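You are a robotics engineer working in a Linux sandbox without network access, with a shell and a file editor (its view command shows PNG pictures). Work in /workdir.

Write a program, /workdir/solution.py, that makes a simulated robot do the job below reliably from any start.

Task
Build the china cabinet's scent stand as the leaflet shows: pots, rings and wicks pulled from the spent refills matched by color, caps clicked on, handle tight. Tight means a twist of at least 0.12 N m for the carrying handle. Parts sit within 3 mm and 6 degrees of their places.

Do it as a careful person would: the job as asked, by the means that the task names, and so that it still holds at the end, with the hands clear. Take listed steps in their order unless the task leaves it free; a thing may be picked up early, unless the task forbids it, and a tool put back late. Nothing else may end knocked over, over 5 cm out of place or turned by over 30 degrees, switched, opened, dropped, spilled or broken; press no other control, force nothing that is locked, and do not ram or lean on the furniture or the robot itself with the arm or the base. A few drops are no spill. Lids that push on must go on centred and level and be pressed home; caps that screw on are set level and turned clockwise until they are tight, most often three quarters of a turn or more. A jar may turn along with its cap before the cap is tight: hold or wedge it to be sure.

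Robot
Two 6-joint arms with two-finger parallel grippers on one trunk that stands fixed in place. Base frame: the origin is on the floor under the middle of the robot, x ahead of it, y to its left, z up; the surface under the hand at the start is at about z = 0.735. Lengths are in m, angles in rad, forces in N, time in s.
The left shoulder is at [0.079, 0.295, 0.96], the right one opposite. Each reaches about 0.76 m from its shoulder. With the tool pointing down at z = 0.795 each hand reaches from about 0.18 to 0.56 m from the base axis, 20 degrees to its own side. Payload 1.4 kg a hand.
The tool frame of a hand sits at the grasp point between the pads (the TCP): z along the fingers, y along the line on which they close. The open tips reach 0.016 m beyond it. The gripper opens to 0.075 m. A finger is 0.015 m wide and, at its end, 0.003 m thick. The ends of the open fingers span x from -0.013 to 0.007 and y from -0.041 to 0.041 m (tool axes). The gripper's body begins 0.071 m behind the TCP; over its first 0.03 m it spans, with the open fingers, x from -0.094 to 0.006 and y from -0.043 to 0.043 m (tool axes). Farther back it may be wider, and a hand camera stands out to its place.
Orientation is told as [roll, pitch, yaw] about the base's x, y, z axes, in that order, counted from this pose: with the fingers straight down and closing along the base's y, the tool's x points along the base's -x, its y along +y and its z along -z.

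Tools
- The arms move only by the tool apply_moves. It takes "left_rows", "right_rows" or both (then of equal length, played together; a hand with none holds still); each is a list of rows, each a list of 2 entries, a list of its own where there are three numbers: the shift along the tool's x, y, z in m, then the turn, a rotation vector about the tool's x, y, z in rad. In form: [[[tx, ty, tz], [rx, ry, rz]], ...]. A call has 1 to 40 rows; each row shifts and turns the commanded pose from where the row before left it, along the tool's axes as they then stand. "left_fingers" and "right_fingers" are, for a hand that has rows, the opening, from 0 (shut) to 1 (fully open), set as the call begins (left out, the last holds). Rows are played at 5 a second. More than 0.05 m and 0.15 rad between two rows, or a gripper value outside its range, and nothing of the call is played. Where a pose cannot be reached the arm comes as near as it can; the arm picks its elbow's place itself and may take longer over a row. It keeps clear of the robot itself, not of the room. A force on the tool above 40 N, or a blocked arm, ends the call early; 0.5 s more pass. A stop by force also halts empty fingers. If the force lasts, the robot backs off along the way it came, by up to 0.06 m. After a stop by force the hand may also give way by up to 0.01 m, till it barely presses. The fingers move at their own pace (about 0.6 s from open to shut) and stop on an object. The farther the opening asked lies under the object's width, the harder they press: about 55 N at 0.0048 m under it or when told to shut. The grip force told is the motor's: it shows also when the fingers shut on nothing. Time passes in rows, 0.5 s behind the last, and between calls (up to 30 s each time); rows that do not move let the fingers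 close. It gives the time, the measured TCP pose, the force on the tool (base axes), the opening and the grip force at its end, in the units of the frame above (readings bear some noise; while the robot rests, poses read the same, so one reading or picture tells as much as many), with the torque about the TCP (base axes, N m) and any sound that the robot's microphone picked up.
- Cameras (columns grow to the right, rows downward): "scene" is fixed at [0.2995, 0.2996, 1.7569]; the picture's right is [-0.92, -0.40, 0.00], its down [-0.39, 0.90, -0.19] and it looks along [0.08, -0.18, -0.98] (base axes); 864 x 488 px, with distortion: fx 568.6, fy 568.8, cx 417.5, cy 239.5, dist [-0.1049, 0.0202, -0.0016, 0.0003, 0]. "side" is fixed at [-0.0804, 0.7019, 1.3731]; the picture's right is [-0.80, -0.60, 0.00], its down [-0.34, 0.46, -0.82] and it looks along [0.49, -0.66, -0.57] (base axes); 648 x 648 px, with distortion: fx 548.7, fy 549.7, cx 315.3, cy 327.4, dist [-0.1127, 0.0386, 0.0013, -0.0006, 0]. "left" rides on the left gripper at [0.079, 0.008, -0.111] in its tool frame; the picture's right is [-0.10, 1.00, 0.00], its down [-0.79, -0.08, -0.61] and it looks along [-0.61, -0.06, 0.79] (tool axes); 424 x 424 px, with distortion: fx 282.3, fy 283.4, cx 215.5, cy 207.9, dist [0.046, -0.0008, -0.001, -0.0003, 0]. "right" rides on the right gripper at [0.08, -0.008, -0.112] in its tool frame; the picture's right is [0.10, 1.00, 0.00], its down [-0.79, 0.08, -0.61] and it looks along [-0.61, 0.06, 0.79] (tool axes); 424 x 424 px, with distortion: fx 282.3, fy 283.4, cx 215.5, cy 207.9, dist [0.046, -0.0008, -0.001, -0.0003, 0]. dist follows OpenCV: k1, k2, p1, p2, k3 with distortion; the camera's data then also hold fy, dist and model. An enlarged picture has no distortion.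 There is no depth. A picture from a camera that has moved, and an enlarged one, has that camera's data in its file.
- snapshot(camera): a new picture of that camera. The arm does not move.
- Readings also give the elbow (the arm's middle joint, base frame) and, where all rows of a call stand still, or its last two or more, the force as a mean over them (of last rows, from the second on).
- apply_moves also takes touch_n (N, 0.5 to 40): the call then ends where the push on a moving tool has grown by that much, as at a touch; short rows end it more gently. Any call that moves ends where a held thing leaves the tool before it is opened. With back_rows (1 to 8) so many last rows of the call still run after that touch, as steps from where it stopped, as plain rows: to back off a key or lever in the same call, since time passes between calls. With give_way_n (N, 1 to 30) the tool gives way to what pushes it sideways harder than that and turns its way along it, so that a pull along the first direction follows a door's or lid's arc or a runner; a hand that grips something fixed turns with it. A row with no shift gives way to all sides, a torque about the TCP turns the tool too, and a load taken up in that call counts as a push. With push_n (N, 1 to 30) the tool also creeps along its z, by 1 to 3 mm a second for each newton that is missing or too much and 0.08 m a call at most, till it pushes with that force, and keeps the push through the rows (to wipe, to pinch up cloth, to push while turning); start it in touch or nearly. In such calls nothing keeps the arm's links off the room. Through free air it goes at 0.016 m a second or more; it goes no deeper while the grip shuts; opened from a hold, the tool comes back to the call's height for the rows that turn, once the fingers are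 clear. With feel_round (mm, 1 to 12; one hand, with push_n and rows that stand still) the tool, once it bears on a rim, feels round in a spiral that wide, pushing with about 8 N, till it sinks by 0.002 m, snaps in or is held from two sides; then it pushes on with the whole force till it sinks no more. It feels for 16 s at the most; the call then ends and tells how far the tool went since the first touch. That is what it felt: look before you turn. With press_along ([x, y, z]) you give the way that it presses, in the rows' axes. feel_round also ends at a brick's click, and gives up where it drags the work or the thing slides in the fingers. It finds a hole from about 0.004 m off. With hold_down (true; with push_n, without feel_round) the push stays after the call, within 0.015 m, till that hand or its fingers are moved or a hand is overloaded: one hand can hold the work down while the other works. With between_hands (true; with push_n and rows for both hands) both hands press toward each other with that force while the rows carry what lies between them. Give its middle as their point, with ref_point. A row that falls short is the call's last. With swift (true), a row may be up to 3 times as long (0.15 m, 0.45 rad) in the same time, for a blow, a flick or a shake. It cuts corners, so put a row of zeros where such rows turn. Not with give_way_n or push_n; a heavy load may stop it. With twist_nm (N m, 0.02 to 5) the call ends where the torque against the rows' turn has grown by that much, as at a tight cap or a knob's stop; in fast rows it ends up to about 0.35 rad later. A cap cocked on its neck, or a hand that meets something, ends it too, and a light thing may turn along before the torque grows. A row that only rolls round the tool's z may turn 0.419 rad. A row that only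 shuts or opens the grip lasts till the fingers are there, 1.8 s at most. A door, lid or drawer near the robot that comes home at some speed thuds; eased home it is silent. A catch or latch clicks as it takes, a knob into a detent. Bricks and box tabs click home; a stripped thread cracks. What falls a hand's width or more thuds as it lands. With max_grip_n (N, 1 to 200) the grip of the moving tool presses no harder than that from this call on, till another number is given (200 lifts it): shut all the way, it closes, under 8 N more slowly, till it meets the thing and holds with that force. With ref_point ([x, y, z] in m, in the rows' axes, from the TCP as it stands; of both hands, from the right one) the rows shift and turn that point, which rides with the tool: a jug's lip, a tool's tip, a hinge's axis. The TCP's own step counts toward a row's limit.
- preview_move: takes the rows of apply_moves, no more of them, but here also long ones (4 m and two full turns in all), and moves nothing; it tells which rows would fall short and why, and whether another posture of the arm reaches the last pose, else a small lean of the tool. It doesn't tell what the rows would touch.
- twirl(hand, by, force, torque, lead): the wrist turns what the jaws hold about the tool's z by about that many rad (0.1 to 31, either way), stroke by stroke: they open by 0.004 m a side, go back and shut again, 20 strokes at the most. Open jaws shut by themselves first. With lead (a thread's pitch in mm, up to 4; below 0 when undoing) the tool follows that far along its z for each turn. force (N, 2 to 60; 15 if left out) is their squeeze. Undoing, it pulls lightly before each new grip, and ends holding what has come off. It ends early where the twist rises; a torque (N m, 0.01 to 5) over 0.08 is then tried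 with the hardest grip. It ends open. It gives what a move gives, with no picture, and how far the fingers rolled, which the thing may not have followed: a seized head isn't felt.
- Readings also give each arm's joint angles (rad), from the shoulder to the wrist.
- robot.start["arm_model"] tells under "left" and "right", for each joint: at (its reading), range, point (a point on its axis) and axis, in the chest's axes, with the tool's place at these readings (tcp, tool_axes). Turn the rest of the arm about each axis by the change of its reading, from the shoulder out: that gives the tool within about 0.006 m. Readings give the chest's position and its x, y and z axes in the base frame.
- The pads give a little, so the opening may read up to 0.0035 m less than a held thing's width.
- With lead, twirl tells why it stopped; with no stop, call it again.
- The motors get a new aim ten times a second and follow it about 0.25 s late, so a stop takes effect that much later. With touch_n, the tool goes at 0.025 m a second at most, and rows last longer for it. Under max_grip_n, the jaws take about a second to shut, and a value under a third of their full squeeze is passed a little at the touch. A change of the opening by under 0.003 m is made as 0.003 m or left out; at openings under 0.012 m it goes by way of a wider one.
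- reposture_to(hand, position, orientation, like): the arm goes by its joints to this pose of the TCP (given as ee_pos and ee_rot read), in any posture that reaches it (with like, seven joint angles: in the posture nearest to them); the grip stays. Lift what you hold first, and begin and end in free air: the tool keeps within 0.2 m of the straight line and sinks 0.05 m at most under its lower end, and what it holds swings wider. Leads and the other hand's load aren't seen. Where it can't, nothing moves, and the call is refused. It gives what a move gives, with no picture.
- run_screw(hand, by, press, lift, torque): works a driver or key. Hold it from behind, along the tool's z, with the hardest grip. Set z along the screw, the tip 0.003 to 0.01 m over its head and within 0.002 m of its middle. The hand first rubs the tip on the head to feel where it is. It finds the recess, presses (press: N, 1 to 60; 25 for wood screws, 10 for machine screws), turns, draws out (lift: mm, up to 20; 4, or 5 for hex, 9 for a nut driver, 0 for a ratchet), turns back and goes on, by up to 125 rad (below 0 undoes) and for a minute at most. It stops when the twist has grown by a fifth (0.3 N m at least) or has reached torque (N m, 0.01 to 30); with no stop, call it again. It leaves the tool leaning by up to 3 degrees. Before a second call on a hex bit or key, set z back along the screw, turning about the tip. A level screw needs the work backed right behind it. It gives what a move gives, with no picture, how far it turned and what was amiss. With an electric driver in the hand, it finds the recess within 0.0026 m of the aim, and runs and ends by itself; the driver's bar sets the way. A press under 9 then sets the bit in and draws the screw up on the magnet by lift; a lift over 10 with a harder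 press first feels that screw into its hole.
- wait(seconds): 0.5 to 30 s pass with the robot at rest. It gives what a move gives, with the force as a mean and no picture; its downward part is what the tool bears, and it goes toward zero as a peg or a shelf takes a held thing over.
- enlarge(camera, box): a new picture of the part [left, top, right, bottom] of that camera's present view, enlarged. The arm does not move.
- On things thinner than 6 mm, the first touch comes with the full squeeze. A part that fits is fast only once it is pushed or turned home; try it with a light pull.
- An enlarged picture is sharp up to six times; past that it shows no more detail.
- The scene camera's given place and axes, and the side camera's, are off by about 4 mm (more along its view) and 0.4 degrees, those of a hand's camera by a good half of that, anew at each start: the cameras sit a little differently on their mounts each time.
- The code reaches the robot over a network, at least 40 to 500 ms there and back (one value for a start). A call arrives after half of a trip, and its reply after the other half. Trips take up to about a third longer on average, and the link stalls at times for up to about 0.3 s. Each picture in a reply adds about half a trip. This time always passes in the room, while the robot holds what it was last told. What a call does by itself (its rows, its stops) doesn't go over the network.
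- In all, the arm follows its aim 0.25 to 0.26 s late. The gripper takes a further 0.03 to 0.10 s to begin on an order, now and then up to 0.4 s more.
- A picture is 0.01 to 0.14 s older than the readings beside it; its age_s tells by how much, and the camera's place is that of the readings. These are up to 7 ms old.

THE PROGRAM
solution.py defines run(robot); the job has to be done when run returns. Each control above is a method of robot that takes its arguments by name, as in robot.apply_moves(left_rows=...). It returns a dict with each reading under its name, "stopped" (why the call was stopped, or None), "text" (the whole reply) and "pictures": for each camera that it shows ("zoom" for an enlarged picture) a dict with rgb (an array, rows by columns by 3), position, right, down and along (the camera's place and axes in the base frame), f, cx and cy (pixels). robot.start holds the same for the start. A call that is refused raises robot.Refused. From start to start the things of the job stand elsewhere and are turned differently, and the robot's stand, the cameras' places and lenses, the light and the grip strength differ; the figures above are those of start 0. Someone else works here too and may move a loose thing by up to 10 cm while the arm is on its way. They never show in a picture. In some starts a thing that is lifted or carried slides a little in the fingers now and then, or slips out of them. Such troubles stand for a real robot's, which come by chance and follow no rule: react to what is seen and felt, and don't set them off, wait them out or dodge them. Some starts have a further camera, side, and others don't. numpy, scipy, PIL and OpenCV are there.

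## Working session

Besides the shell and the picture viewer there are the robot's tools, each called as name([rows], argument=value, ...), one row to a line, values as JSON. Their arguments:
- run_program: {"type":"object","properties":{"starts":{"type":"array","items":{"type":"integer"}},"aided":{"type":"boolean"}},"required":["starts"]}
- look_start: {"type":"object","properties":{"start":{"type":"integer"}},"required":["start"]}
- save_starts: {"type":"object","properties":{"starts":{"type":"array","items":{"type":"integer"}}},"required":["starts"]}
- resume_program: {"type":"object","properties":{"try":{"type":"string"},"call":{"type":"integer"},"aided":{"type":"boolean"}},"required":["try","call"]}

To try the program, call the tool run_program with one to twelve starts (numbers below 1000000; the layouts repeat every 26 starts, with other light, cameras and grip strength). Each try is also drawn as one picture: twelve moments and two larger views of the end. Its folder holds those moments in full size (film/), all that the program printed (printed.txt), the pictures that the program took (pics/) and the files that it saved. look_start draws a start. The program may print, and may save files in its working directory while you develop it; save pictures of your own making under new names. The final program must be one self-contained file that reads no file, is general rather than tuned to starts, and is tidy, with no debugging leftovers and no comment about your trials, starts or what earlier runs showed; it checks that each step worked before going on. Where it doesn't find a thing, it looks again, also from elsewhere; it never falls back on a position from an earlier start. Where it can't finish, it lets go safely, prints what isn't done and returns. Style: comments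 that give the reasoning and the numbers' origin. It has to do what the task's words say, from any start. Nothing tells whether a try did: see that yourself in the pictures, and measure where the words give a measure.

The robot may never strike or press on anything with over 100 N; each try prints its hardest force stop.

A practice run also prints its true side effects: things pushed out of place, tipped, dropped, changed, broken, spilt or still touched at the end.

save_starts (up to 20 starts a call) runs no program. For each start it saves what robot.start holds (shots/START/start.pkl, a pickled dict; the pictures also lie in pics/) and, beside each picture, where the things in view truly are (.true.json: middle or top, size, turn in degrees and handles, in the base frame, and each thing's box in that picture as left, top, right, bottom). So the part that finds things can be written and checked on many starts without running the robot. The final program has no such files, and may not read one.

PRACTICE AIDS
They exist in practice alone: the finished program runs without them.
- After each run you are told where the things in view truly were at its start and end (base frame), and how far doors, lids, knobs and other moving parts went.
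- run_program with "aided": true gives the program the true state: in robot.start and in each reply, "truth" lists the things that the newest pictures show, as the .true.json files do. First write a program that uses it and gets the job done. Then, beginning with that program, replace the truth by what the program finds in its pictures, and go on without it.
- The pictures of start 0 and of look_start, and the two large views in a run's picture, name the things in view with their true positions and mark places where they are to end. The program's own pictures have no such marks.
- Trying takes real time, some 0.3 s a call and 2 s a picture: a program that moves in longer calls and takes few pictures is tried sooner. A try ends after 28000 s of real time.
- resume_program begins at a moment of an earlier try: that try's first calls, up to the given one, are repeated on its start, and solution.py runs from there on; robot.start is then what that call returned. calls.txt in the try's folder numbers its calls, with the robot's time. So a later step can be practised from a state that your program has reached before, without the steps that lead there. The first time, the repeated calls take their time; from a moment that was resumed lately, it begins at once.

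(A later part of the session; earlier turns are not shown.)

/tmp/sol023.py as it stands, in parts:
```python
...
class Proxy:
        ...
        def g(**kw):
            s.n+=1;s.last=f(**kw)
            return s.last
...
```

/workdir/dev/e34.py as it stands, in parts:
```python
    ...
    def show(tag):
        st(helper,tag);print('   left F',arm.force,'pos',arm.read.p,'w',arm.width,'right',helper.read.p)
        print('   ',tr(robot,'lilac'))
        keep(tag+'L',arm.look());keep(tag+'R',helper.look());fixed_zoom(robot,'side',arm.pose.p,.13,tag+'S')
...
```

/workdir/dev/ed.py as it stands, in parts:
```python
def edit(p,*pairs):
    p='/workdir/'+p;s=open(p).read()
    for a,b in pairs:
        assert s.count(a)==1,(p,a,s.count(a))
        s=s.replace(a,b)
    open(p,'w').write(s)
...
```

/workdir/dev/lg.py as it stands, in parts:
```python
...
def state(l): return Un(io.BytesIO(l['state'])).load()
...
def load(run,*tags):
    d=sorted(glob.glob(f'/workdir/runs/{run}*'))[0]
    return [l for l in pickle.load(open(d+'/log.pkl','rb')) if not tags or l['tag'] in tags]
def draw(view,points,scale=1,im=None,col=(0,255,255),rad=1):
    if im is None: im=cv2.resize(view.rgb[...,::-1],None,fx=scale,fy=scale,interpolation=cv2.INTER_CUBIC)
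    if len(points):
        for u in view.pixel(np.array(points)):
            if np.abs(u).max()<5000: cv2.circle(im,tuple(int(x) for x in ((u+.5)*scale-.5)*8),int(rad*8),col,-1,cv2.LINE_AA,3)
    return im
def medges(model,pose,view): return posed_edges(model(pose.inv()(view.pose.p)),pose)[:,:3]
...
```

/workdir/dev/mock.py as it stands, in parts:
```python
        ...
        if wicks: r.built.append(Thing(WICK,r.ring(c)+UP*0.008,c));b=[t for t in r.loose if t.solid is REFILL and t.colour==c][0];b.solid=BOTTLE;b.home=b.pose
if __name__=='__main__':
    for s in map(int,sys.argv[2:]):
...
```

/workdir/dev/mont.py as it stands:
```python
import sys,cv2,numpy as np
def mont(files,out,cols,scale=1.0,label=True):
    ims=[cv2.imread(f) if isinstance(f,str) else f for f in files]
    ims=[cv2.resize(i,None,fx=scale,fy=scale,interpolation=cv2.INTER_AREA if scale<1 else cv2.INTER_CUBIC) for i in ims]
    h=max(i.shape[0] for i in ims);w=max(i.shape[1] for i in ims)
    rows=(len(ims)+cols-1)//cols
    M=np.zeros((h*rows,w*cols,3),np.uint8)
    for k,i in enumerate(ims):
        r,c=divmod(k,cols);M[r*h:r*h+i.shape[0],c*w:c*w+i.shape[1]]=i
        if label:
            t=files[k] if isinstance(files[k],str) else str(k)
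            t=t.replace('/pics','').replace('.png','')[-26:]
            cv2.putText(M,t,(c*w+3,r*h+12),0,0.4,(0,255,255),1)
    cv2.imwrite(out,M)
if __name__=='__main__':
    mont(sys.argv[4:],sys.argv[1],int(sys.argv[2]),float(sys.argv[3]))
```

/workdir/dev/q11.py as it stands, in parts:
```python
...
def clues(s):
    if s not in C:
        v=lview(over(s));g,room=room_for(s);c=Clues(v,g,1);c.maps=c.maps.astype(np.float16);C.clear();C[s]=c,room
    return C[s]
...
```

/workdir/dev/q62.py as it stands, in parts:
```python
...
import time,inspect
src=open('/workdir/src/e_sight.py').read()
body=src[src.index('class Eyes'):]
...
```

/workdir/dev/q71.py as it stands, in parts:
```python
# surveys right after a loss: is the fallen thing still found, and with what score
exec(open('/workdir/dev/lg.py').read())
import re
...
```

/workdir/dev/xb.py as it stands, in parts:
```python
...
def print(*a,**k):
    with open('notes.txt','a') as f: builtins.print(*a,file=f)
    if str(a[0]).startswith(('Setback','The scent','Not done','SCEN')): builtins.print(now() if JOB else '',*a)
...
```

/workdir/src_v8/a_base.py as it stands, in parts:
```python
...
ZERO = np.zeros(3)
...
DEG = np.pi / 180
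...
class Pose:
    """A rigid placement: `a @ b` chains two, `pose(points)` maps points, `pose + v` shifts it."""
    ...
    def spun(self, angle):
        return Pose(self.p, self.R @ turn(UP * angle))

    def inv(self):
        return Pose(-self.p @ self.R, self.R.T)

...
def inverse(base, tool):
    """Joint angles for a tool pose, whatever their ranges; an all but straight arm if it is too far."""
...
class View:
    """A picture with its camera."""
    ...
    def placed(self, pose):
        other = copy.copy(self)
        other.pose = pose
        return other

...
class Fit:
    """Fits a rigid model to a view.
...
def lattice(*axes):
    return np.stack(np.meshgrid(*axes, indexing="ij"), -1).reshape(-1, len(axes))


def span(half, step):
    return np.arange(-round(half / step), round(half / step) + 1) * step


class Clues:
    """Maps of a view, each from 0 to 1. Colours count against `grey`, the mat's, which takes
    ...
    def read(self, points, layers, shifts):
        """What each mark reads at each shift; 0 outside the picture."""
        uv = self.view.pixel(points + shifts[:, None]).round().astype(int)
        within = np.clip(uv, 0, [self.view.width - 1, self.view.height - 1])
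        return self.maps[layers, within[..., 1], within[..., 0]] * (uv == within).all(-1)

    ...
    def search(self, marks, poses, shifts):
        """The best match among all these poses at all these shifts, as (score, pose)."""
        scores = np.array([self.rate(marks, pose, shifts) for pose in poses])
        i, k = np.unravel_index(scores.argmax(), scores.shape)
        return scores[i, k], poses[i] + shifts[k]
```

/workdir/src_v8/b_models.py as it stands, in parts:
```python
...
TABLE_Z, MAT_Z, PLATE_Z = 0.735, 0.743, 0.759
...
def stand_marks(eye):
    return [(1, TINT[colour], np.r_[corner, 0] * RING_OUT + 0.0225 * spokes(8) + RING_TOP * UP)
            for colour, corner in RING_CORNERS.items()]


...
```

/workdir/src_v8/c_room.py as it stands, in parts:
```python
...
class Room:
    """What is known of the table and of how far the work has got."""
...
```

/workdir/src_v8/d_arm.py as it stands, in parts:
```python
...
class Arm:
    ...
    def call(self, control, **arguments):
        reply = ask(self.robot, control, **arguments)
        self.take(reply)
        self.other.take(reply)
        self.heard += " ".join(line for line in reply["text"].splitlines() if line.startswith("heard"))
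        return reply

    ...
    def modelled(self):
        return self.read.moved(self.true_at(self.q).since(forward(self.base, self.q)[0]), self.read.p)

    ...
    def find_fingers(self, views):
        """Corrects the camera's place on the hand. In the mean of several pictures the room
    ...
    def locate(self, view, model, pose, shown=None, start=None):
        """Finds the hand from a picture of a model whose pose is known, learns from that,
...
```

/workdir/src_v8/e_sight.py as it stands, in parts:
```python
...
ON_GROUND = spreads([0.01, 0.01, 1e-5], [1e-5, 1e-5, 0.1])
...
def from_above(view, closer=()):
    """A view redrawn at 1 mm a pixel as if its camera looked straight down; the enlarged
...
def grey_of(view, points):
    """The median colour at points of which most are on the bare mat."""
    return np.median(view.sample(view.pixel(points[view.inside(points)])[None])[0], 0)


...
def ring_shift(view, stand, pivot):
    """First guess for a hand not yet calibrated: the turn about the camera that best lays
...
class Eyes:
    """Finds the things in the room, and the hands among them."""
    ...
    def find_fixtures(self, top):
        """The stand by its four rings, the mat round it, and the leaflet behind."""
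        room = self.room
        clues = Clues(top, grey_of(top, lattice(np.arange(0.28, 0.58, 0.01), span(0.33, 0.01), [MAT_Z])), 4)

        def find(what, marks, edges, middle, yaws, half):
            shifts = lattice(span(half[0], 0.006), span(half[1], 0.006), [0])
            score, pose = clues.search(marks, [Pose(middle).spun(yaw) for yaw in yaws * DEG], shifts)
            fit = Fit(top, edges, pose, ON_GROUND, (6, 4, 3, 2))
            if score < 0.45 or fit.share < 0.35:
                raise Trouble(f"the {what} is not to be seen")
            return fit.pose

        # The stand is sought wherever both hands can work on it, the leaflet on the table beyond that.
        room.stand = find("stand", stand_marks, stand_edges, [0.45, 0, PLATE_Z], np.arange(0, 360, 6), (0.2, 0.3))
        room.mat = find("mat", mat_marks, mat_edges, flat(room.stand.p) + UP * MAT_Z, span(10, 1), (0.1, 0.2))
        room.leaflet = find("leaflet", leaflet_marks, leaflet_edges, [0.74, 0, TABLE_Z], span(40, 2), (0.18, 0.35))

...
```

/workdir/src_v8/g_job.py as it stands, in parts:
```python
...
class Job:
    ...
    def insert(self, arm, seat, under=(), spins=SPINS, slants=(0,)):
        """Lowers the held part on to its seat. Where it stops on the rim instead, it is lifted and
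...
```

```bash
cd /workdir; ls runs/059_start299/pics | head -20; ls runs/059_start299/pics | wc -l; head -20 runs/059_start299/calls.txt; grep -n "" runs/059_start299/calls.txt | sed -n 120,150p; cat runs/059_start299/pics/$(ls runs/059_start299/pics | grep json | sed -n 2p) | head -c 700
```

```text
000_left.json
000_left.png
000_right.json
000_right.png
000_scene.json
000_scene.png
000_side.json
000_side.png
004_scene.json
004_scene.png
005_zoom.json
005_zoom.png
006_zoom.json
006_zoom.png
007_zoom.json
007_zoom.png
008_zoom.json
008_zoom.png
011_scene.json
011_scene.png
692
1 3.0 s apply_moves
2 6.6 s apply_moves
3 7.1 s snapshot
4 7.6 s enlarge
5 8.3 s enlarge
6 8.9 s enlarge
7 9.4 s enlarge
8 13.6 s wait
9 14.0 s snapshot
10 14.6 s enlarge
11 15.2 s enlarge
12 15.7 s enlarge
13 16.3 s enlarge
14 19.5 s snapshot
15 20.1 s enlarge
16 20.7 s enlarge
17 21.2 s enlarge
18 21.8 s enlarge
19 26.1 s wait
20 26.6 s snapshot
120:120 139.3 s enlarge
121:121 139.9 s enlarge
122:122 140.4 s enlarge
123:123 141.0 s enlarge
124:124 144.2 s snapshot
125:125 144.8 s enlarge
126:126 145.3 s enlarge
127:127 145.8 s enlarge
128:128 146.4 s enlarge
129:129 169.3 s apply_moves
130:130 169.6 s snapshot
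131:131 172.7 s apply_moves
132:132 173.2 s snapshot
133:133 176.0 s apply_moves
134:134 176.3 s snapshot
135:135 180.5 s apply_moves
136:136 180.9 s snapshot
137:137 184.5 s apply_moves
138:138 184.9 s snapshot
139:139 187.6 s apply_moves
140:140 187.9 s snapshot
141:141 194.6 s apply_moves
142:142 199.3 s apply_moves
143:143 199.7 s snapshot
144:144 202.8 s apply_moves
145:145 203.2 s snapshot
146:146 205.9 s apply_moves
147:147 206.3 s snapshot
148:148 210.4 s apply_moves
149:149 210.9 s snapshot
150:150 214.4 s apply_moves
{"position": [0.2148, -0.1636, 1.0812], "right": [-0.098, 0.9952, -0.002], "down": [0.7916, 0.0791, 0.6059], "along": [0.6032, 0.0578, -0.7955], "f": 282.3, "cx": 215.5, "cy": 207.9, "fy": 283.4, "dist": [0.046, -0.0008, -0.001, -0.0003, 0], "model": "radial", "age_s": 0.02}
```

View /workdir/runs/059_start299/film.png

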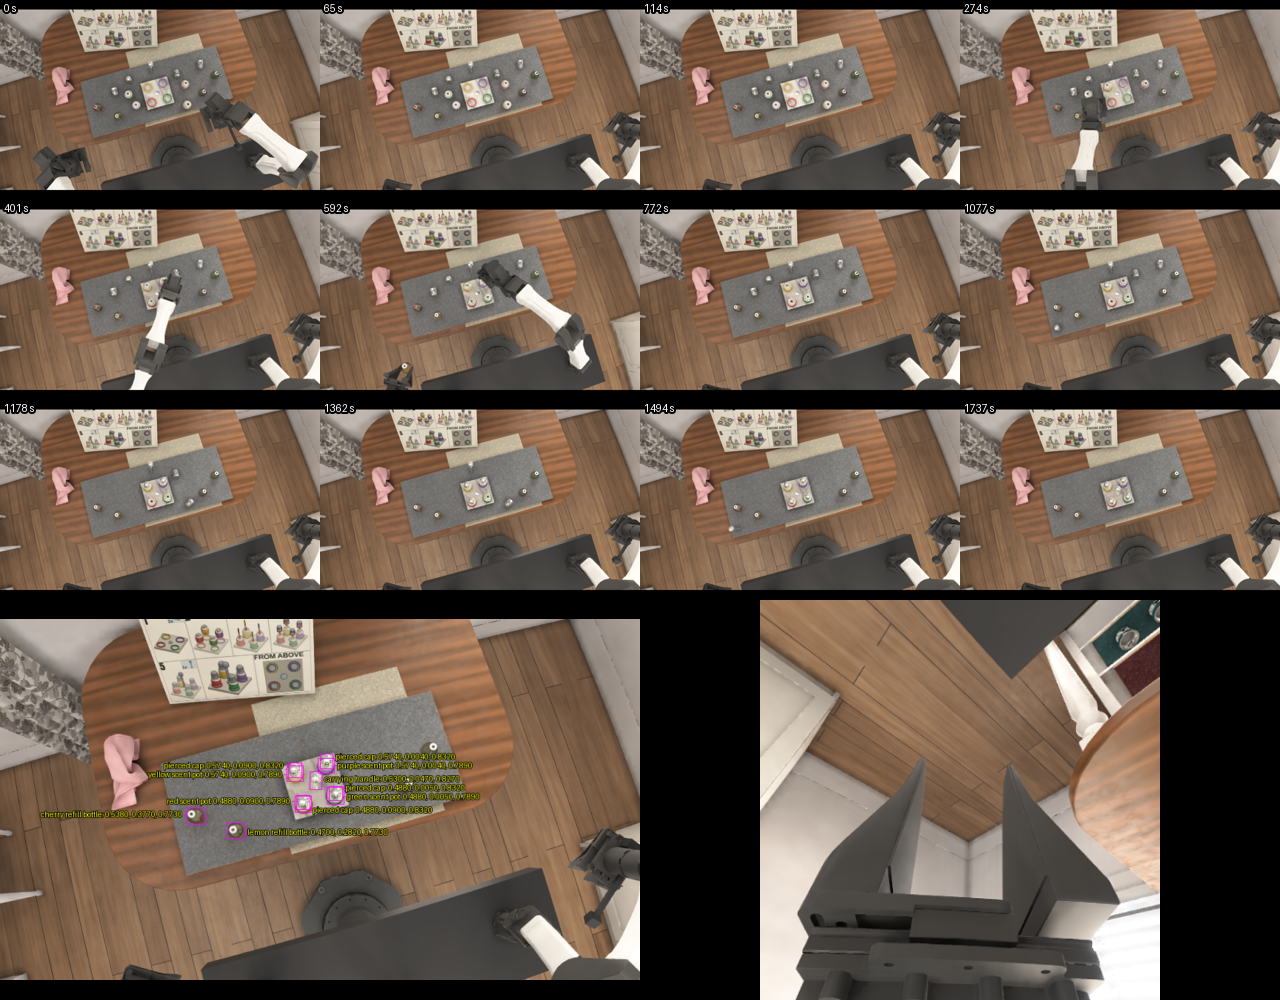

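```bash
cd /workdir; cat > dev/q72.py <<'E'
# the first survey of a run, from its saved pictures
exec(open('/workdir/dev/lg.py').read())
import json
def pic(f):
    d=json.load(open(f[:-4]+'.json'));d['rgb']=cv2.imread(f)[...,::-1].copy();return View(d)
def tops(run):
    fs=sorted(glob.glob(f'/workdir/runs/{run}/pics/*.png'),key=lambda f:int(os.path.basename(f).split('_')[0]));i=0
    fs=[f for f in fs if not os.path.basename(f).startswith('000')]
    for i,f in enumerate(fs):
        if f.endswith('_scene.png'):
            k=i+1
            while k<len(fs) and fs[k].endswith('_zoom.png') and json.load(open(fs[k][:-4]+'.json'))['position'][2]>1.2: k+=1
            yield os.path.basename(f),(lambda f=f,t=fs[i+1:k]:from_above(pic(f),[pic(x) for x in t]))
if __name__=='__main__':
  for run in sys.argv[2:]:
    for n,(name,mk) in zip(range(int(sys.argv[1])),tops(run)):
        top=mk();g=grey_of(top, lattice(np.arange(0.28, 0.58, 0.01), span(0.33, 0.01), [MAT_Z]));clues=Clues(top,g,4)
        shifts=lattice(span(.2,.006),span(.3,.006),[0])
        score,pose=clues.search(stand_marks,[Pose([.45,0,PLATE_Z]).spun(y) for y in np.arange(0,360,6)*DEG],shifts)
        fit=Fit(top,stand_edges,pose,ON_GROUND,(6,4,3,2))
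        rings=[round(float(clues.read(fit.pose(p),np.full(8,l),ZERO[None]).mean()),2) for _,l,p in stand_marks(0)]
        true=grey_of(top,fit.pose.p*[1,1,0]+lattice(span(.12,.01)+.02,span(.38,.01),[MAT_Z]))
        print(run,name,'grey',g.round(),'mat',true.round(),round(score,2),round(fit.share,2),fit.pose.p.round(3),rings,flush=True)
E
python3 dev/q72.py 3 059_start299; python3 dev/q72.py 1 $(cd runs; ls -d 059_*)
```

```text
059_start299 004_scene.png grey [111.  96.  90.] mat [104. 101.  98.] 0.43 0.99 [0.537 0.045 0.759] [1.0, 1.0, 0.95, 0.42]
059_start299 011_scene.png grey [114.  99.  93.] mat [107. 104. 101.] 0.42 0.99 [0.537 0.045 0.759] [1.0, 1.0, 0.91, 0.42]
059_start299 016_scene.png grey [114.  99.  93.] mat [107. 104. 101.] 0.44 0.99 [0.537 0.045 0.759] [1.0, 1.0, 0.92, 0.45]
059_start296 004_scene.png grey [104.  91.  85.] mat [95. 87. 83.] 1.0 1.0 [0.426 0.143 0.759] [1.0, 1.0, 1.0, 1.0]
059_start297 004_scene.png grey [108. 101.  98.] mat [107. 101.  98.] 0.78 0.91 [0.43  0.099 0.759] [1.0, 1.0, 1.0, 1.0]
059_start298 004_scene.png grey [81. 82. 85.] mat [80. 82. 86.] 1.0 0.91 [ 0.379 -0.012  0.759] [1.0, 1.0, 1.0, 1.0]
059_start299 004_scene.png grey [111.  96.  90.] mat [104. 101.  98.] 0.43 0.99 [0.537 0.045 0.759] [1.0, 1.0, 0.95, 0.42]
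059_start300 004_scene.png grey [ 92.  95. 100.] mat [88. 93. 98.] 0.97 0.86 [0.434 0.108 0.759] [1.0, 1.0, 1.0, 1.0]
059_start301 004_scene.png grey [84. 85. 88.] mat [82. 86. 90.] 0.94 0.9 [0.491 0.047 0.759] [1.0, 1.0, 1.0, 1.0]
059_start302 004_scene.png grey [70. 68. 69.] mat [67. 68. 69.] 0.88 0.88 [0.429 0.155 0.759] [1.0, 1.0, 1.0, 1.0]
059_start303 004_scene.png grey [81. 78. 79.] mat [79. 77. 78.] 1.0 0.88 [0.428 0.095 0.759] [1.0, 1.0, 1.0, 1.0]
059_start304 004_scene.png grey [73. 74. 78.] mat [73. 75. 79.] 1.0 1.0 [ 0.431 -0.007  0.759] [1.0, 1.0, 1.0, 1.0]
059_start305 004_scene.png grey [92. 83. 82.] mat [90. 85. 85.] 0.87 0.93 [0.484 0.094 0.759] [1.0, 1.0, 1.0, 1.0]
059_start306 004_scene.png grey [82. 80. 82.] mat [80. 81. 84.] 0.93 1.0 [0.478 0.049 0.759] [1.0, 1.0, 1.0, 1.0]
059_start307 004_scene.png grey [81. 80. 83.] mat [80. 79. 83.] 1.0 0.74 [0.424 0.091 0.759] [1.0, 1.0, 1.0, 1.0]
```

```bash
cd /workdir; cat > dev/q73.py <<'E'
# margins of find_fixtures over all saved first surveys
exec(open('/workdir/dev/q72.py').read().split("if __name__")[0])
D={}
for d in sorted(glob.glob('/workdir/runs/0[2-9]*')):
    if glob.glob(d+'/pics/00[3-6]_scene.png'): D[int(d.split('start')[1])]=os.path.basename(d)
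S=[];_s=Clues.search;_F=Fit
def search(c,*a):
    r=_s(c,*a);S.append(round(float(r[0]),2));return r
Clues.search=search
class Fit(_F):
    def __init__(f,*a,**k): _F.__init__(f,*a,**k);S.append(round(f.share,2))
for s in sorted(D)[int(sys.argv[1])::2]:
    try:
        top=next(tops(D[s]))[1]();e=Eyes(None,Room(),[]);S.clear();t0=time.time() if 0 else 0
        e.find_fixtures(top);r=e.room
        print(s,s%26,*S,'|',*(r.stand.inv()@r.mat).p[:2].round(3),*(r.mat.inv()@r.leaflet).p[:2].round(3),flush=True)
    except Exception as x: print(s,s%26,*S,'ERR',x,flush=True)
E
export OMP_NUM_THREADS=1; (timeout 570 python3 dev/q73.py 0 > tmp/q73_0.txt 2>&1 &) ; timeout 570 python3 dev/q73.py 1 > tmp/q73_1.txt 2>&1; sleep 5; cat tmp/q73_?.txt | wc -l; grep -h ERR tmp/q73_?.txt; python3 - <<'E'
import numpy as np
A=np.array([[float(x) for x in l.replace('|','').split()] for f in '01' for l in open(f'/workdir/tmp/q73_{f}.txt') if 'ERR' not in l])
np.set_printoptions(precision=3,suppress=True,linewidth=200)
for q in (0,3,10,50,90,100): print(q,np.percentile(A[:,2:],q,axis=0))
for c in range(2,8): print(c,A[np.argsort(A[:,c])[:5]][:,[0,1,c]].tolist())
E
```

```text
130
0 [ 0.52   0.69   0.77   0.44   0.74   0.42   0.017 -0.005  0.198 -0.142]
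3 [ 0.599  0.766  0.819  0.519  0.779  0.589  0.018 -0.003  0.208 -0.135]
10 [ 0.699  0.83   0.839  0.569  0.8    0.63   0.019 -0.002  0.215 -0.101]
50 [0.91  0.895 0.87  0.7   0.83  0.8   0.02  0.    0.267 0.014]
90 [1.    0.99  0.91  0.851 0.86  0.871 0.021 0.002 0.292 0.105]
100 [1.    1.    0.94  0.95  0.9   0.95  0.022 0.006 0.299 0.138]
2 [[122.0, 18.0, 0.52], [284.0, 24.0, 0.55], [36.0, 10.0, 0.59], [37.0, 11.0, 0.59], [135.0, 5.0, 0.6]]
3 [[147.0, 17.0, 0.69], [73.0, 21.0, 0.71], [58.0, 6.0, 0.73], [31.0, 5.0, 0.74], [38.0, 12.0, 0.77]]
4 [[73.0, 21.0, 0.77], [66.0, 14.0, 0.8], [58.0, 6.0, 0.81], [62.0, 10.0, 0.81], [46.0, 20.0, 0.82]]
5 [[59.0, 7.0, 0.44], [280.0, 20.0, 0.45], [27.0, 1.0, 0.5], [83.0, 5.0, 0.51], [153.0, 23.0, 0.52]]
6 [[270.0, 10.0, 0.74], [221.0, 13.0, 0.76], [114.0, 10.0, 0.77], [36.0, 10.0, 0.77], [112.0, 8.0, 0.78]]
7 [[45.0, 19.0, 0.42], [269.0, 9.0, 0.5], [123.0, 19.0, 0.53], [49.0, 23.0, 0.58], [19.0, 19.0, 0.59]]
```

```bash
cd /workdir; python3 - <<'E'
import sys;sys.path.insert(0,'dev')
from ed import edit
edit('src/e_sight.py',
('''        def find(what, marks, edges, middle, yaws, half):
            shifts = lattice(span(half[0], 0.006), span(half[1], 0.006), [0])
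''','''        def find(what, marks, edges, middle, yaws, half, step=0.006):
            shifts = lattice(span(half[0], step), span(half[1], step), [0])
'''),
('''            if score < 0.45 or fit.share < 0.35:
''','''            if score + fit.share < 0.9:  # each of the three makes 1.2 or more in plain view
'''),
('''        # The stand is sought wherever both hands can work on it, the leaflet on the table beyond that.
        room.stand = find("stand", stand_marks, stand_edges, [0.45, 0, PLATE_Z], np.arange(0, 360, 6), (0.2, 0.3))
''','''        # The stand is sought wherever both hands can work on it, in steps under its rings' 4.7 mm wall;
        # the leaflet on the table beyond that.
        room.stand = find("stand", stand_marks, stand_edges, [0.45, 0, PLATE_Z], span(180, 6), (0.2, 0.3), 0.004)
'''))
E
sed -i "s/if glob.glob(d+'\/pics\/00\[3-6\]_scene.png')/if glob.glob(d+'\/pics\/00[3-6]_scene.png') and (len(sys.argv)<3 or d.split('start')[1] in sys.argv[2:])/" dev/q73.py; export OMP_NUM_THREADS=1; S="299 122 284 36 37 135 147 73 59 280 45 269"; (python3 dev/q73.py 0 $S > tmp/q73_0.txt &); time python3 dev/q73.py 1 $S; sleep 3; cat tmp/q73_0.txt; cat runs/059_start302/printed.txt; ls runs/059_start302/film
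```

```text
37 11 1.0 0.98 0.89 0.75 0.84 0.83 | 0.02 0.002 0.268 0.002
59 7 0.94 0.79 0.82 0.45 0.8 0.76 | 0.018 -0.003 0.214 0.109
122 18 1.0 0.91 0.86 0.82 0.85 0.8 | 0.02 0.002 0.274 -0.088
147 17 0.99 0.7 0.85 0.73 0.79 0.78 | 0.02 0.003 0.242 -0.043
280 20 1.0 0.89 0.91 0.47 0.8 0.85 | 0.019 -0.002 0.203 0.066
299 13 0.69 0.99 0.9 0.69 0.81 0.93 | 0.019 0.001 0.287 0.131
36 10 0.9 1.0 0.87 0.91 0.77 0.64 | 0.021 -0.0 0.222 0.101
45 19 0.95 0.88 0.88 0.64 0.83 0.42 | 0.019 0.003 0.279 0.052
73 21 1.0 0.71 0.77 0.64 0.87 0.78 | 0.022 -0.004 0.278 0.016
135 5 0.91 0.91 0.87 0.67 0.86 0.83 | 0.02 0.001 0.293 -0.019
269 9 0.97 0.86 0.9 0.67 0.83 0.5 | 0.019 -0.001 0.297 -0.028
284 24 0.87 0.87 0.86 0.8 0.82 0.93 | 0.02 -0.003 0.252 0.035
Setback: the cap is not where it was.
Setback: the cap is not where it was.
Setback: the cap is not where it was.
Setback: the cap is not where it was.
Setback: the cap is not where it was.
The scent stand is built.
00_0s.png
01_88s.png
02_142s.png
03_256s.png
04_461s.png
05_634s.png
06_794s.png
07_933s.png
08_1111s.png
09_1350s.png
10_1476s.png
11_1564s.png
real	0m59.742s
user	0m58.096s
sys	0m1.033s
```

View /workdir/runs/059_start302/film.png

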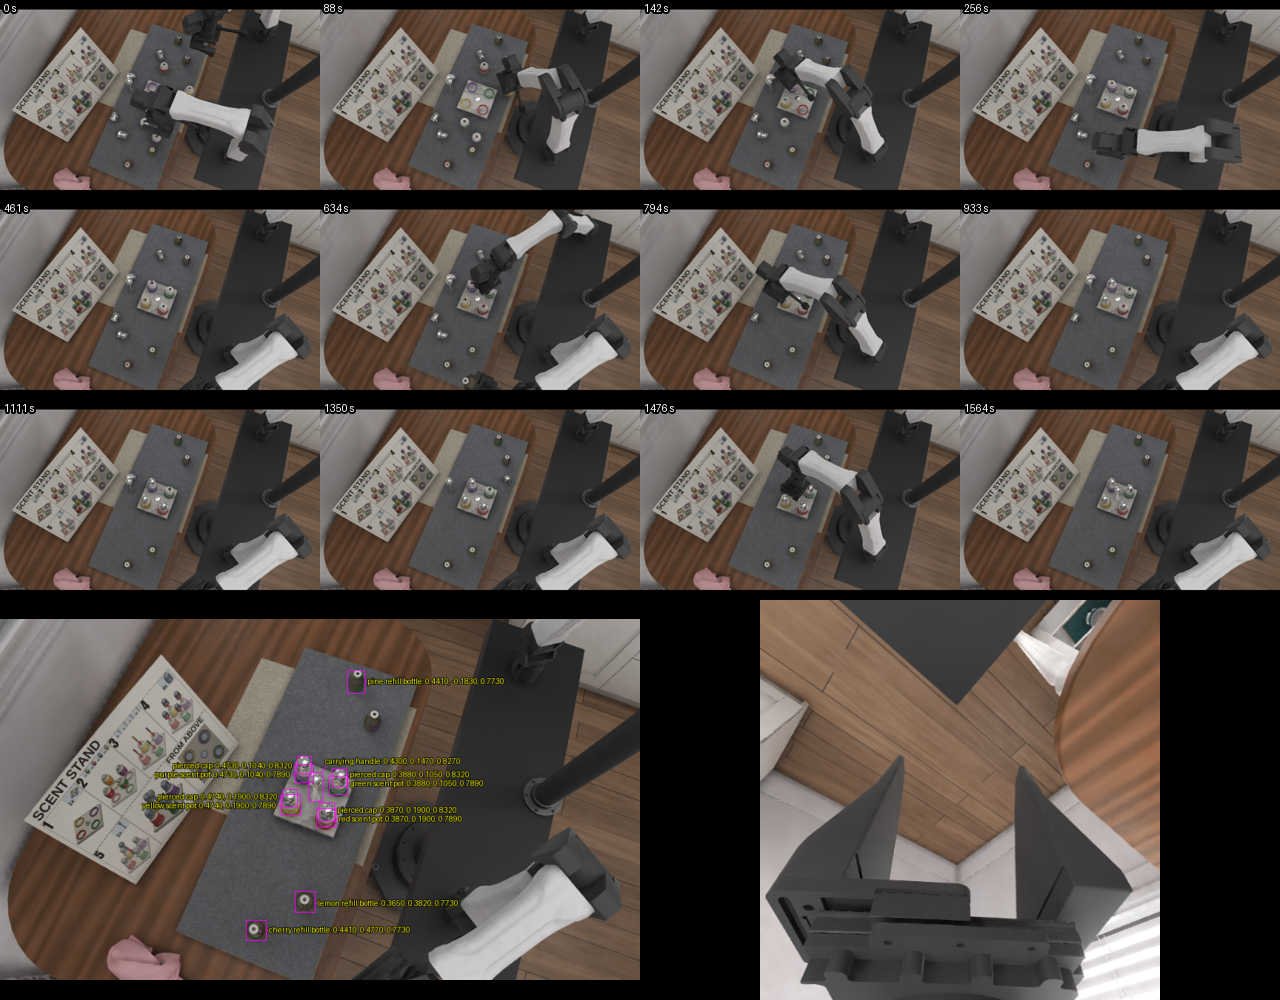

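```bash
cd /workdir; python3 - <<'E'
import sys,glob,cv2,json,os
sys.path.insert(0,'dev')
from mont import mont
for run in ('059_start302',):
    C=[l.split() for l in open(f'runs/{run}/calls.txt')]
    W=[int(c[0]) for c in C if c[-1]=='wait'];print(W,[C[w-1][1] for w in W])
    fs=sorted(glob.glob(f'runs/{run}/pics/*.png'),key=lambda f:int(os.path.basename(f).split('_')[0]))
    # pictures are numbered in their own order: count the picture calls
    n=0;idx={}
    P=[f for f in fs if not os.path.basename(f).startswith('000')]
    k=0
    print(len(P),sum(c[-1] in('snapshot','enlarge') for c in C))
    for w in W: print([c[-1][:4] for c in C[w-8:w+1]])
    print([os.path.basename(f) for f in P[:12]])
E
```

```text
[589, 657, 696, 733, 748] ['1011.0', '1137.3', '1226.8', '1306.9', '1342.2']
269 269
['enla', 'enla', 'enla', 'appl', 'appl', 'enla', 'enla', 'wait', 'appl']
['enla', 'enla', 'appl', 'appl', 'enla', 'enla', 'enla', 'wait', 'appl']
['enla', 'enla', 'enla', 'appl', 'appl', 'enla', 'enla', 'wait', 'appl']
['enla', 'enla', 'appl', 'appl', 'enla', 'enla', 'enla', 'wait', 'appl']
['enla', 'enla', 'appl', 'appl', 'enla', 'enla', 'enla', 'wait', 'appl']
['004_scene.png', '005_zoom.png', '006_zoom.png', '007_zoom.png', '008_zoom.png', '011_left.png', '013_left.png', '016_left.png', '018_left.png', '021_left.png', '023_left.png', '028_right.png']
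```

```bash
cd /workdir; cat > dev/pc.py <<'E'
# pictures of a tidy run by call number: run cols call...
import sys,glob,cv2,os
sys.path.insert(0,'/workdir/dev')
from mont import mont
run=sys.argv[1];C=[l.split() for l in open(f'/workdir/runs/{run}/calls.txt')]
P=[f for f in sorted(glob.glob(f'/workdir/runs/{run}/pics/*.png'),key=lambda f:int(os.path.basename(f).split('_')[0])) if not os.path.basename(f).startswith('000')]
F=dict(zip([int(c[0]) for c in C if c[-1] in('snapshot','enlarge')],P));ims=[]
for n in map(int,sys.argv[3:]):
    if n in F:
        im=cv2.resize(cv2.imread(F[n]),(330,330));cv2.putText(im,f'{n} {os.path.basename(F[n])}',(4,26),0,.5,(0,255,255),1);ims.append(im)
mont(ims,'/workdir/pics/m1.png',int(sys.argv[2]),1,False)
E
python3 dev/pc.py 059_start302 4 587 588 655 656 694 695 731 732 746 747 $(seq 757 766); sed -n 748,775p runs/059_start302/calls.txt | tr '\n' ';'
```

```text
748 1342.2 s wait;749 1343.3 s apply_moves;750 1344.5 s apply_moves;751 1345.8 s apply_moves;752 1350.3 s apply_moves;753 1350.5 s snapshot;754 1350.7 s enlarge;755 1351.0 s enlarge;756 1351.2 s enlarge;757 1351.5 s enlarge;758 1358.7 s apply_moves;759 1364.3 s apply_moves;760 1364.5 s enlarge;761 1366.2 s apply_moves;762 1367.5 s apply_moves;763 1368.4 s apply_moves;764 1369.2 s apply_moves;765 1370.8 s apply_moves;766 1372.2 s apply_moves;767 1375.2 s apply_moves;768 1375.3 s snapshot;769 1375.8 s enlarge;770 1380.0 s apply_moves;771 1380.2 s snapshot;772 1381.3 s apply_moves;773 1382.1 s apply_moves;774 1383.0 s apply_moves;775 1383.8 s apply_moves;
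```

View /workdir/pics/m1.png

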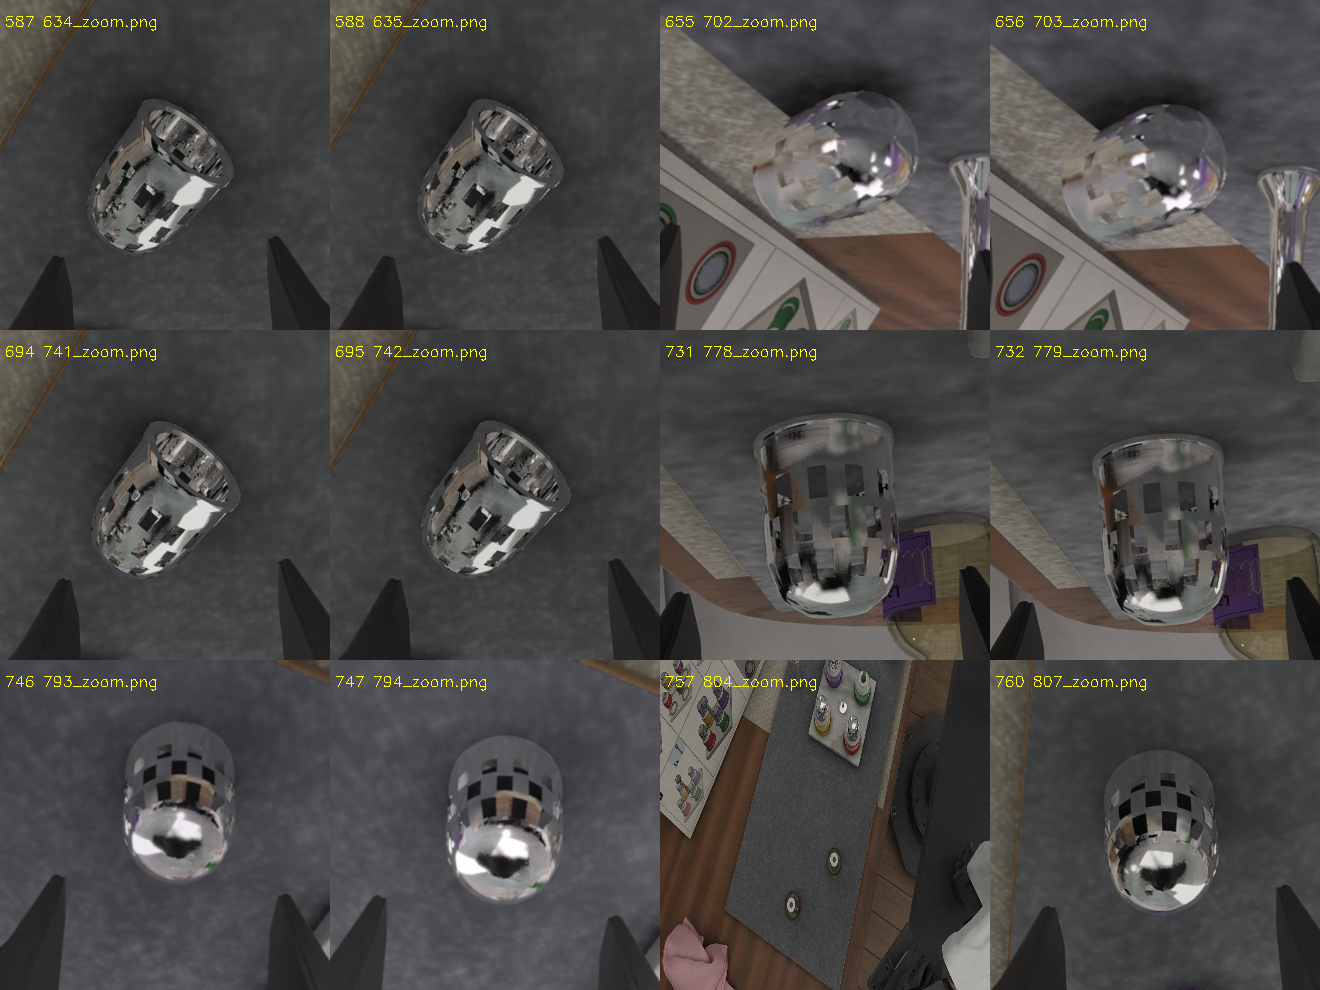

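```bash
cd /workdir; grep -h "\] cal " runs/0[2-5]*/notes.txt | awk '{for(i=1;i<=NF;i++) if($i=="cal") print $(i+2)}' | sort | uniq -c; echo FAILED; grep -c FAILED runs/0[3-5]*/notes.txt | grep -v ":0"; echo; grep -h "check stand" runs/05[346]*/notes.txt | sed 's/.*share \([0-9.]*\).*/\1/' | sort -n | awk '{a[NR]=$1} END{print NR,a[1],a[int(NR*.01)+1],a[int(NR*.1)],a[int(NR/2)]}'; echo; cat runs/044*/printed.txt runs/053*/printed.txt runs/054*/printed.txt runs/059*/printed.txt | sed 's/^\[[^]]*\] *//; s/^ *//; s/yellow\|purple\|red\|green\|left\|right//g; s/[0-9.]\+//g' | cut -c1-90 | sort | uniq -c | sort -rn
```

```text
      1 1
      2 4
    174 6
FAILED

694 0.53 0.58 0.62 0.69

     46 The scent stand is built
     22 Setback: the stand is not to be seen
     18 Setback: the cap is not where it was
     16 Setback: out of the  arm's reach
     15 Setback: the handle is out of reach
      9 Setback: the  arm stopped: stopped in row  ( hand): the held thing  the tool; the commande
      6 Setback: the  pot is not where it was
      2 Setback: the fingers miss the handle
      2 Setback: no clear way for the  arm
      1 Setback: the handle does not go in
      1 Setback: the fingers shut to  mm on the cap
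      1 Not done: handle
      1 Not done:  cap, handle,  empty refill
```

```bash
cd /workdir; grep -l "out of the .* arm's reach\|handle is out of reach\|Not done\|pot is not where" runs/044*/printed.txt runs/053*/printed.txt runs/054*/printed.txt runs/059*/printed.txt | while read f; do echo $f; sed 's/^\[[^]]*\] *//' $f | cut -c1-100 | uniq -c; done; grep -H "\] cal [a-z]* [14] " runs/0[2-5]*/notes.txt | cut -c1-200
```

```text
runs/044_start261/printed.txt
      1 Setback: the left arm stopped: stopped in row 4 (left hand): the held thing left the tool; the comma
     15 Setback: the handle is out of reach.
      1 Not done: handle
runs/044_start263/printed.txt
      1 Setback: the green pot is not where it was.
      1 The scent stand is built.
runs/044_start265/printed.txt
      1 Setback: the yellow pot is not where it was.
      1 The scent stand is built.
runs/053_start273/printed.txt
      1 Setback: the red pot is not where it was.
      1 Setback: the left arm stopped: stopped in row 4 (left hand): the held thing left the tool; the comma
      1 The scent stand is built.
runs/053_start276/printed.txt
      1 Setback: the purple pot is not where it was.
      1 The scent stand is built.
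runs/053_start281/printed.txt
      1 Setback: the red pot is not where it was.
      1 The scent stand is built.
runs/054_start290/printed.txt
      1 Setback: the red pot is not where it was.
      1 The scent stand is built.
runs/054_start292/printed.txt
      1 Setback: the right arm stopped: stopped in row 8 (right hand): the held thing left the tool; the com
      3 Setback: the cap is not where it was.
     16 Setback: out of the left arm's reach.
      1 Not done: green cap, handle, purple empty refill
runs/054_start292/notes.txt:[  24 t   43 r  108 c  18] cal left 4 err deg [ 0.7 -0.3  0.2 -0.8  0.9 -8.3] shift [-2.9 -0.2  4.4]
runs/055_start292/notes.txt:[  24 t   42 r   70 c  17] cal left 4 err deg [ 0.8 -0.5  0.3 -0.8  0.9 -8.3] shift [-2.7 -0.6  4.3]
runs/056_start292/notes.txt:[  24 t   58 r  137 c  34] cal left 1 err deg [ 0.7 -0.3 -0.2 -0.2  0.9 -8.3] shift [-2.9 -0.1  1.7]
```

```bash
cd /workdir; head -12 runs/056_start292/notes.txt | cut -c1-200; ls runs/056_start292/pics/*_left.png | head -14 | xargs -n1 basename | tr '\n' ' '; cat > dev/q74.py <<'E'
# calibration replayed from saved pictures
exec(open('/workdir/dev/q72.py').read().split("if __name__")[0])
def replay(run,name,show=None,extra=None):
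    eyes,=state(load(run,'top')[0]);arm=[a for a in eyes.arms if a.name==name][0];stand=eyes.room.stand;mount=arm.mount
    if extra is not None: arm.errors=arm.errors+extra
    fs=[f for f in sorted(glob.glob(f'/workdir/runs/{run}/pics/*_{name}.png')) if not os.path.basename(f).startswith('000')][:6];views=[];out=[]
    for f in fs:
        v=pic(f);arm.read=v.pose@mount.inv();arm.q=inverse(arm.base,arm.read);arm.local=np.zeros(6);v=v.placed(arm.pose@arm.camera);views.append(v)
        if len(views) in (1,3): arm.find_fingers(views)
        before=v.placed(arm.modelled@arm.camera)
        r=CAL(arm,v,stand);out.append(r is not None)
        if show is not None:
            im=draw(before,medges(stand_edges,stand,before),col=(0,0,255))
            if r: draw(r,medges(stand_edges,stand,r),im=im)
            show.append(im)
    return out,np.round(arm.errors[:6]/DEG,1)
def CAL(arm,v,stand): return arm.locate(v, stand_edges, stand, start=lambda v, p: ring_shift(v, stand, p))
if __name__=='__main__':
    ims=[]
    for run in sys.argv[1:]: print(run,replay(run,'left',ims))
    mont(ims,'/workdir/pics/m1.png',4,.8,False)
E
python3 dev/q74.py 056_start292 054_start292
```

```text
SCEN blind purple refill [ 0.361  -0.1453  0.7855]
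SCEN blind green pot [0.4779 0.228  0.7732]
[  12 t    6 r  114 c  33] survey loose 10 built 0 missing ['cap', 'purple refill', 'green pot']
[  24 t   58 r  137 c  34] cal left 1 err deg [ 0.7 -0.3 -0.2 -0.2  0.9 -8.3] shift [-2.9 -0.1  1.7]
Setback: the left hand's camera does not find the stand.
[  34 t   68 r  150 c  35] check stand share 0.87/333 [-0. -0.] -0.0
[  39 t   68 r  246 c  84] survey loose 13 built 0 missing []
[  51 t  136 r  280 c  85] cal left 6 err deg [ 0.8 -0.4  0.1 -0.7  0.8 -8.4] shift [-3.  -0.8  3.5]
[  64 t  161 r  303 c  85] cal right 6 err deg [ 0.7 -0.8  0.2 -1.5  2.6 -0.7] shift [-6.3 -1.2  0.9]
Setback: the yellow pot is out of reach.
[  74 t  172 r  320 c  88] check stand share 0.86/213 [-0.1 -0.1] -0.0
[  79 t  172 r  436 c 143] survey loose 11 built 0 missing ['cap', 'purple refill']
000_left.png 016_left.png 018_left.png 021_left.png 023_left.png 026_left.png 028_left.png 048_left.png 050_left.png 052_left.png 055_left.png 057_left.png 059_left.png 094_left.png 056_start292 ([False, False, True, True, True, True], array([ 0.4, -0.6,  0. , -0.3,  0.7, -8.8]))
054_start292 ([False, False, True, True, True, True], array([ 0.4, -0.6,  0.2, -0.5,  0.7, -8.8]))
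```

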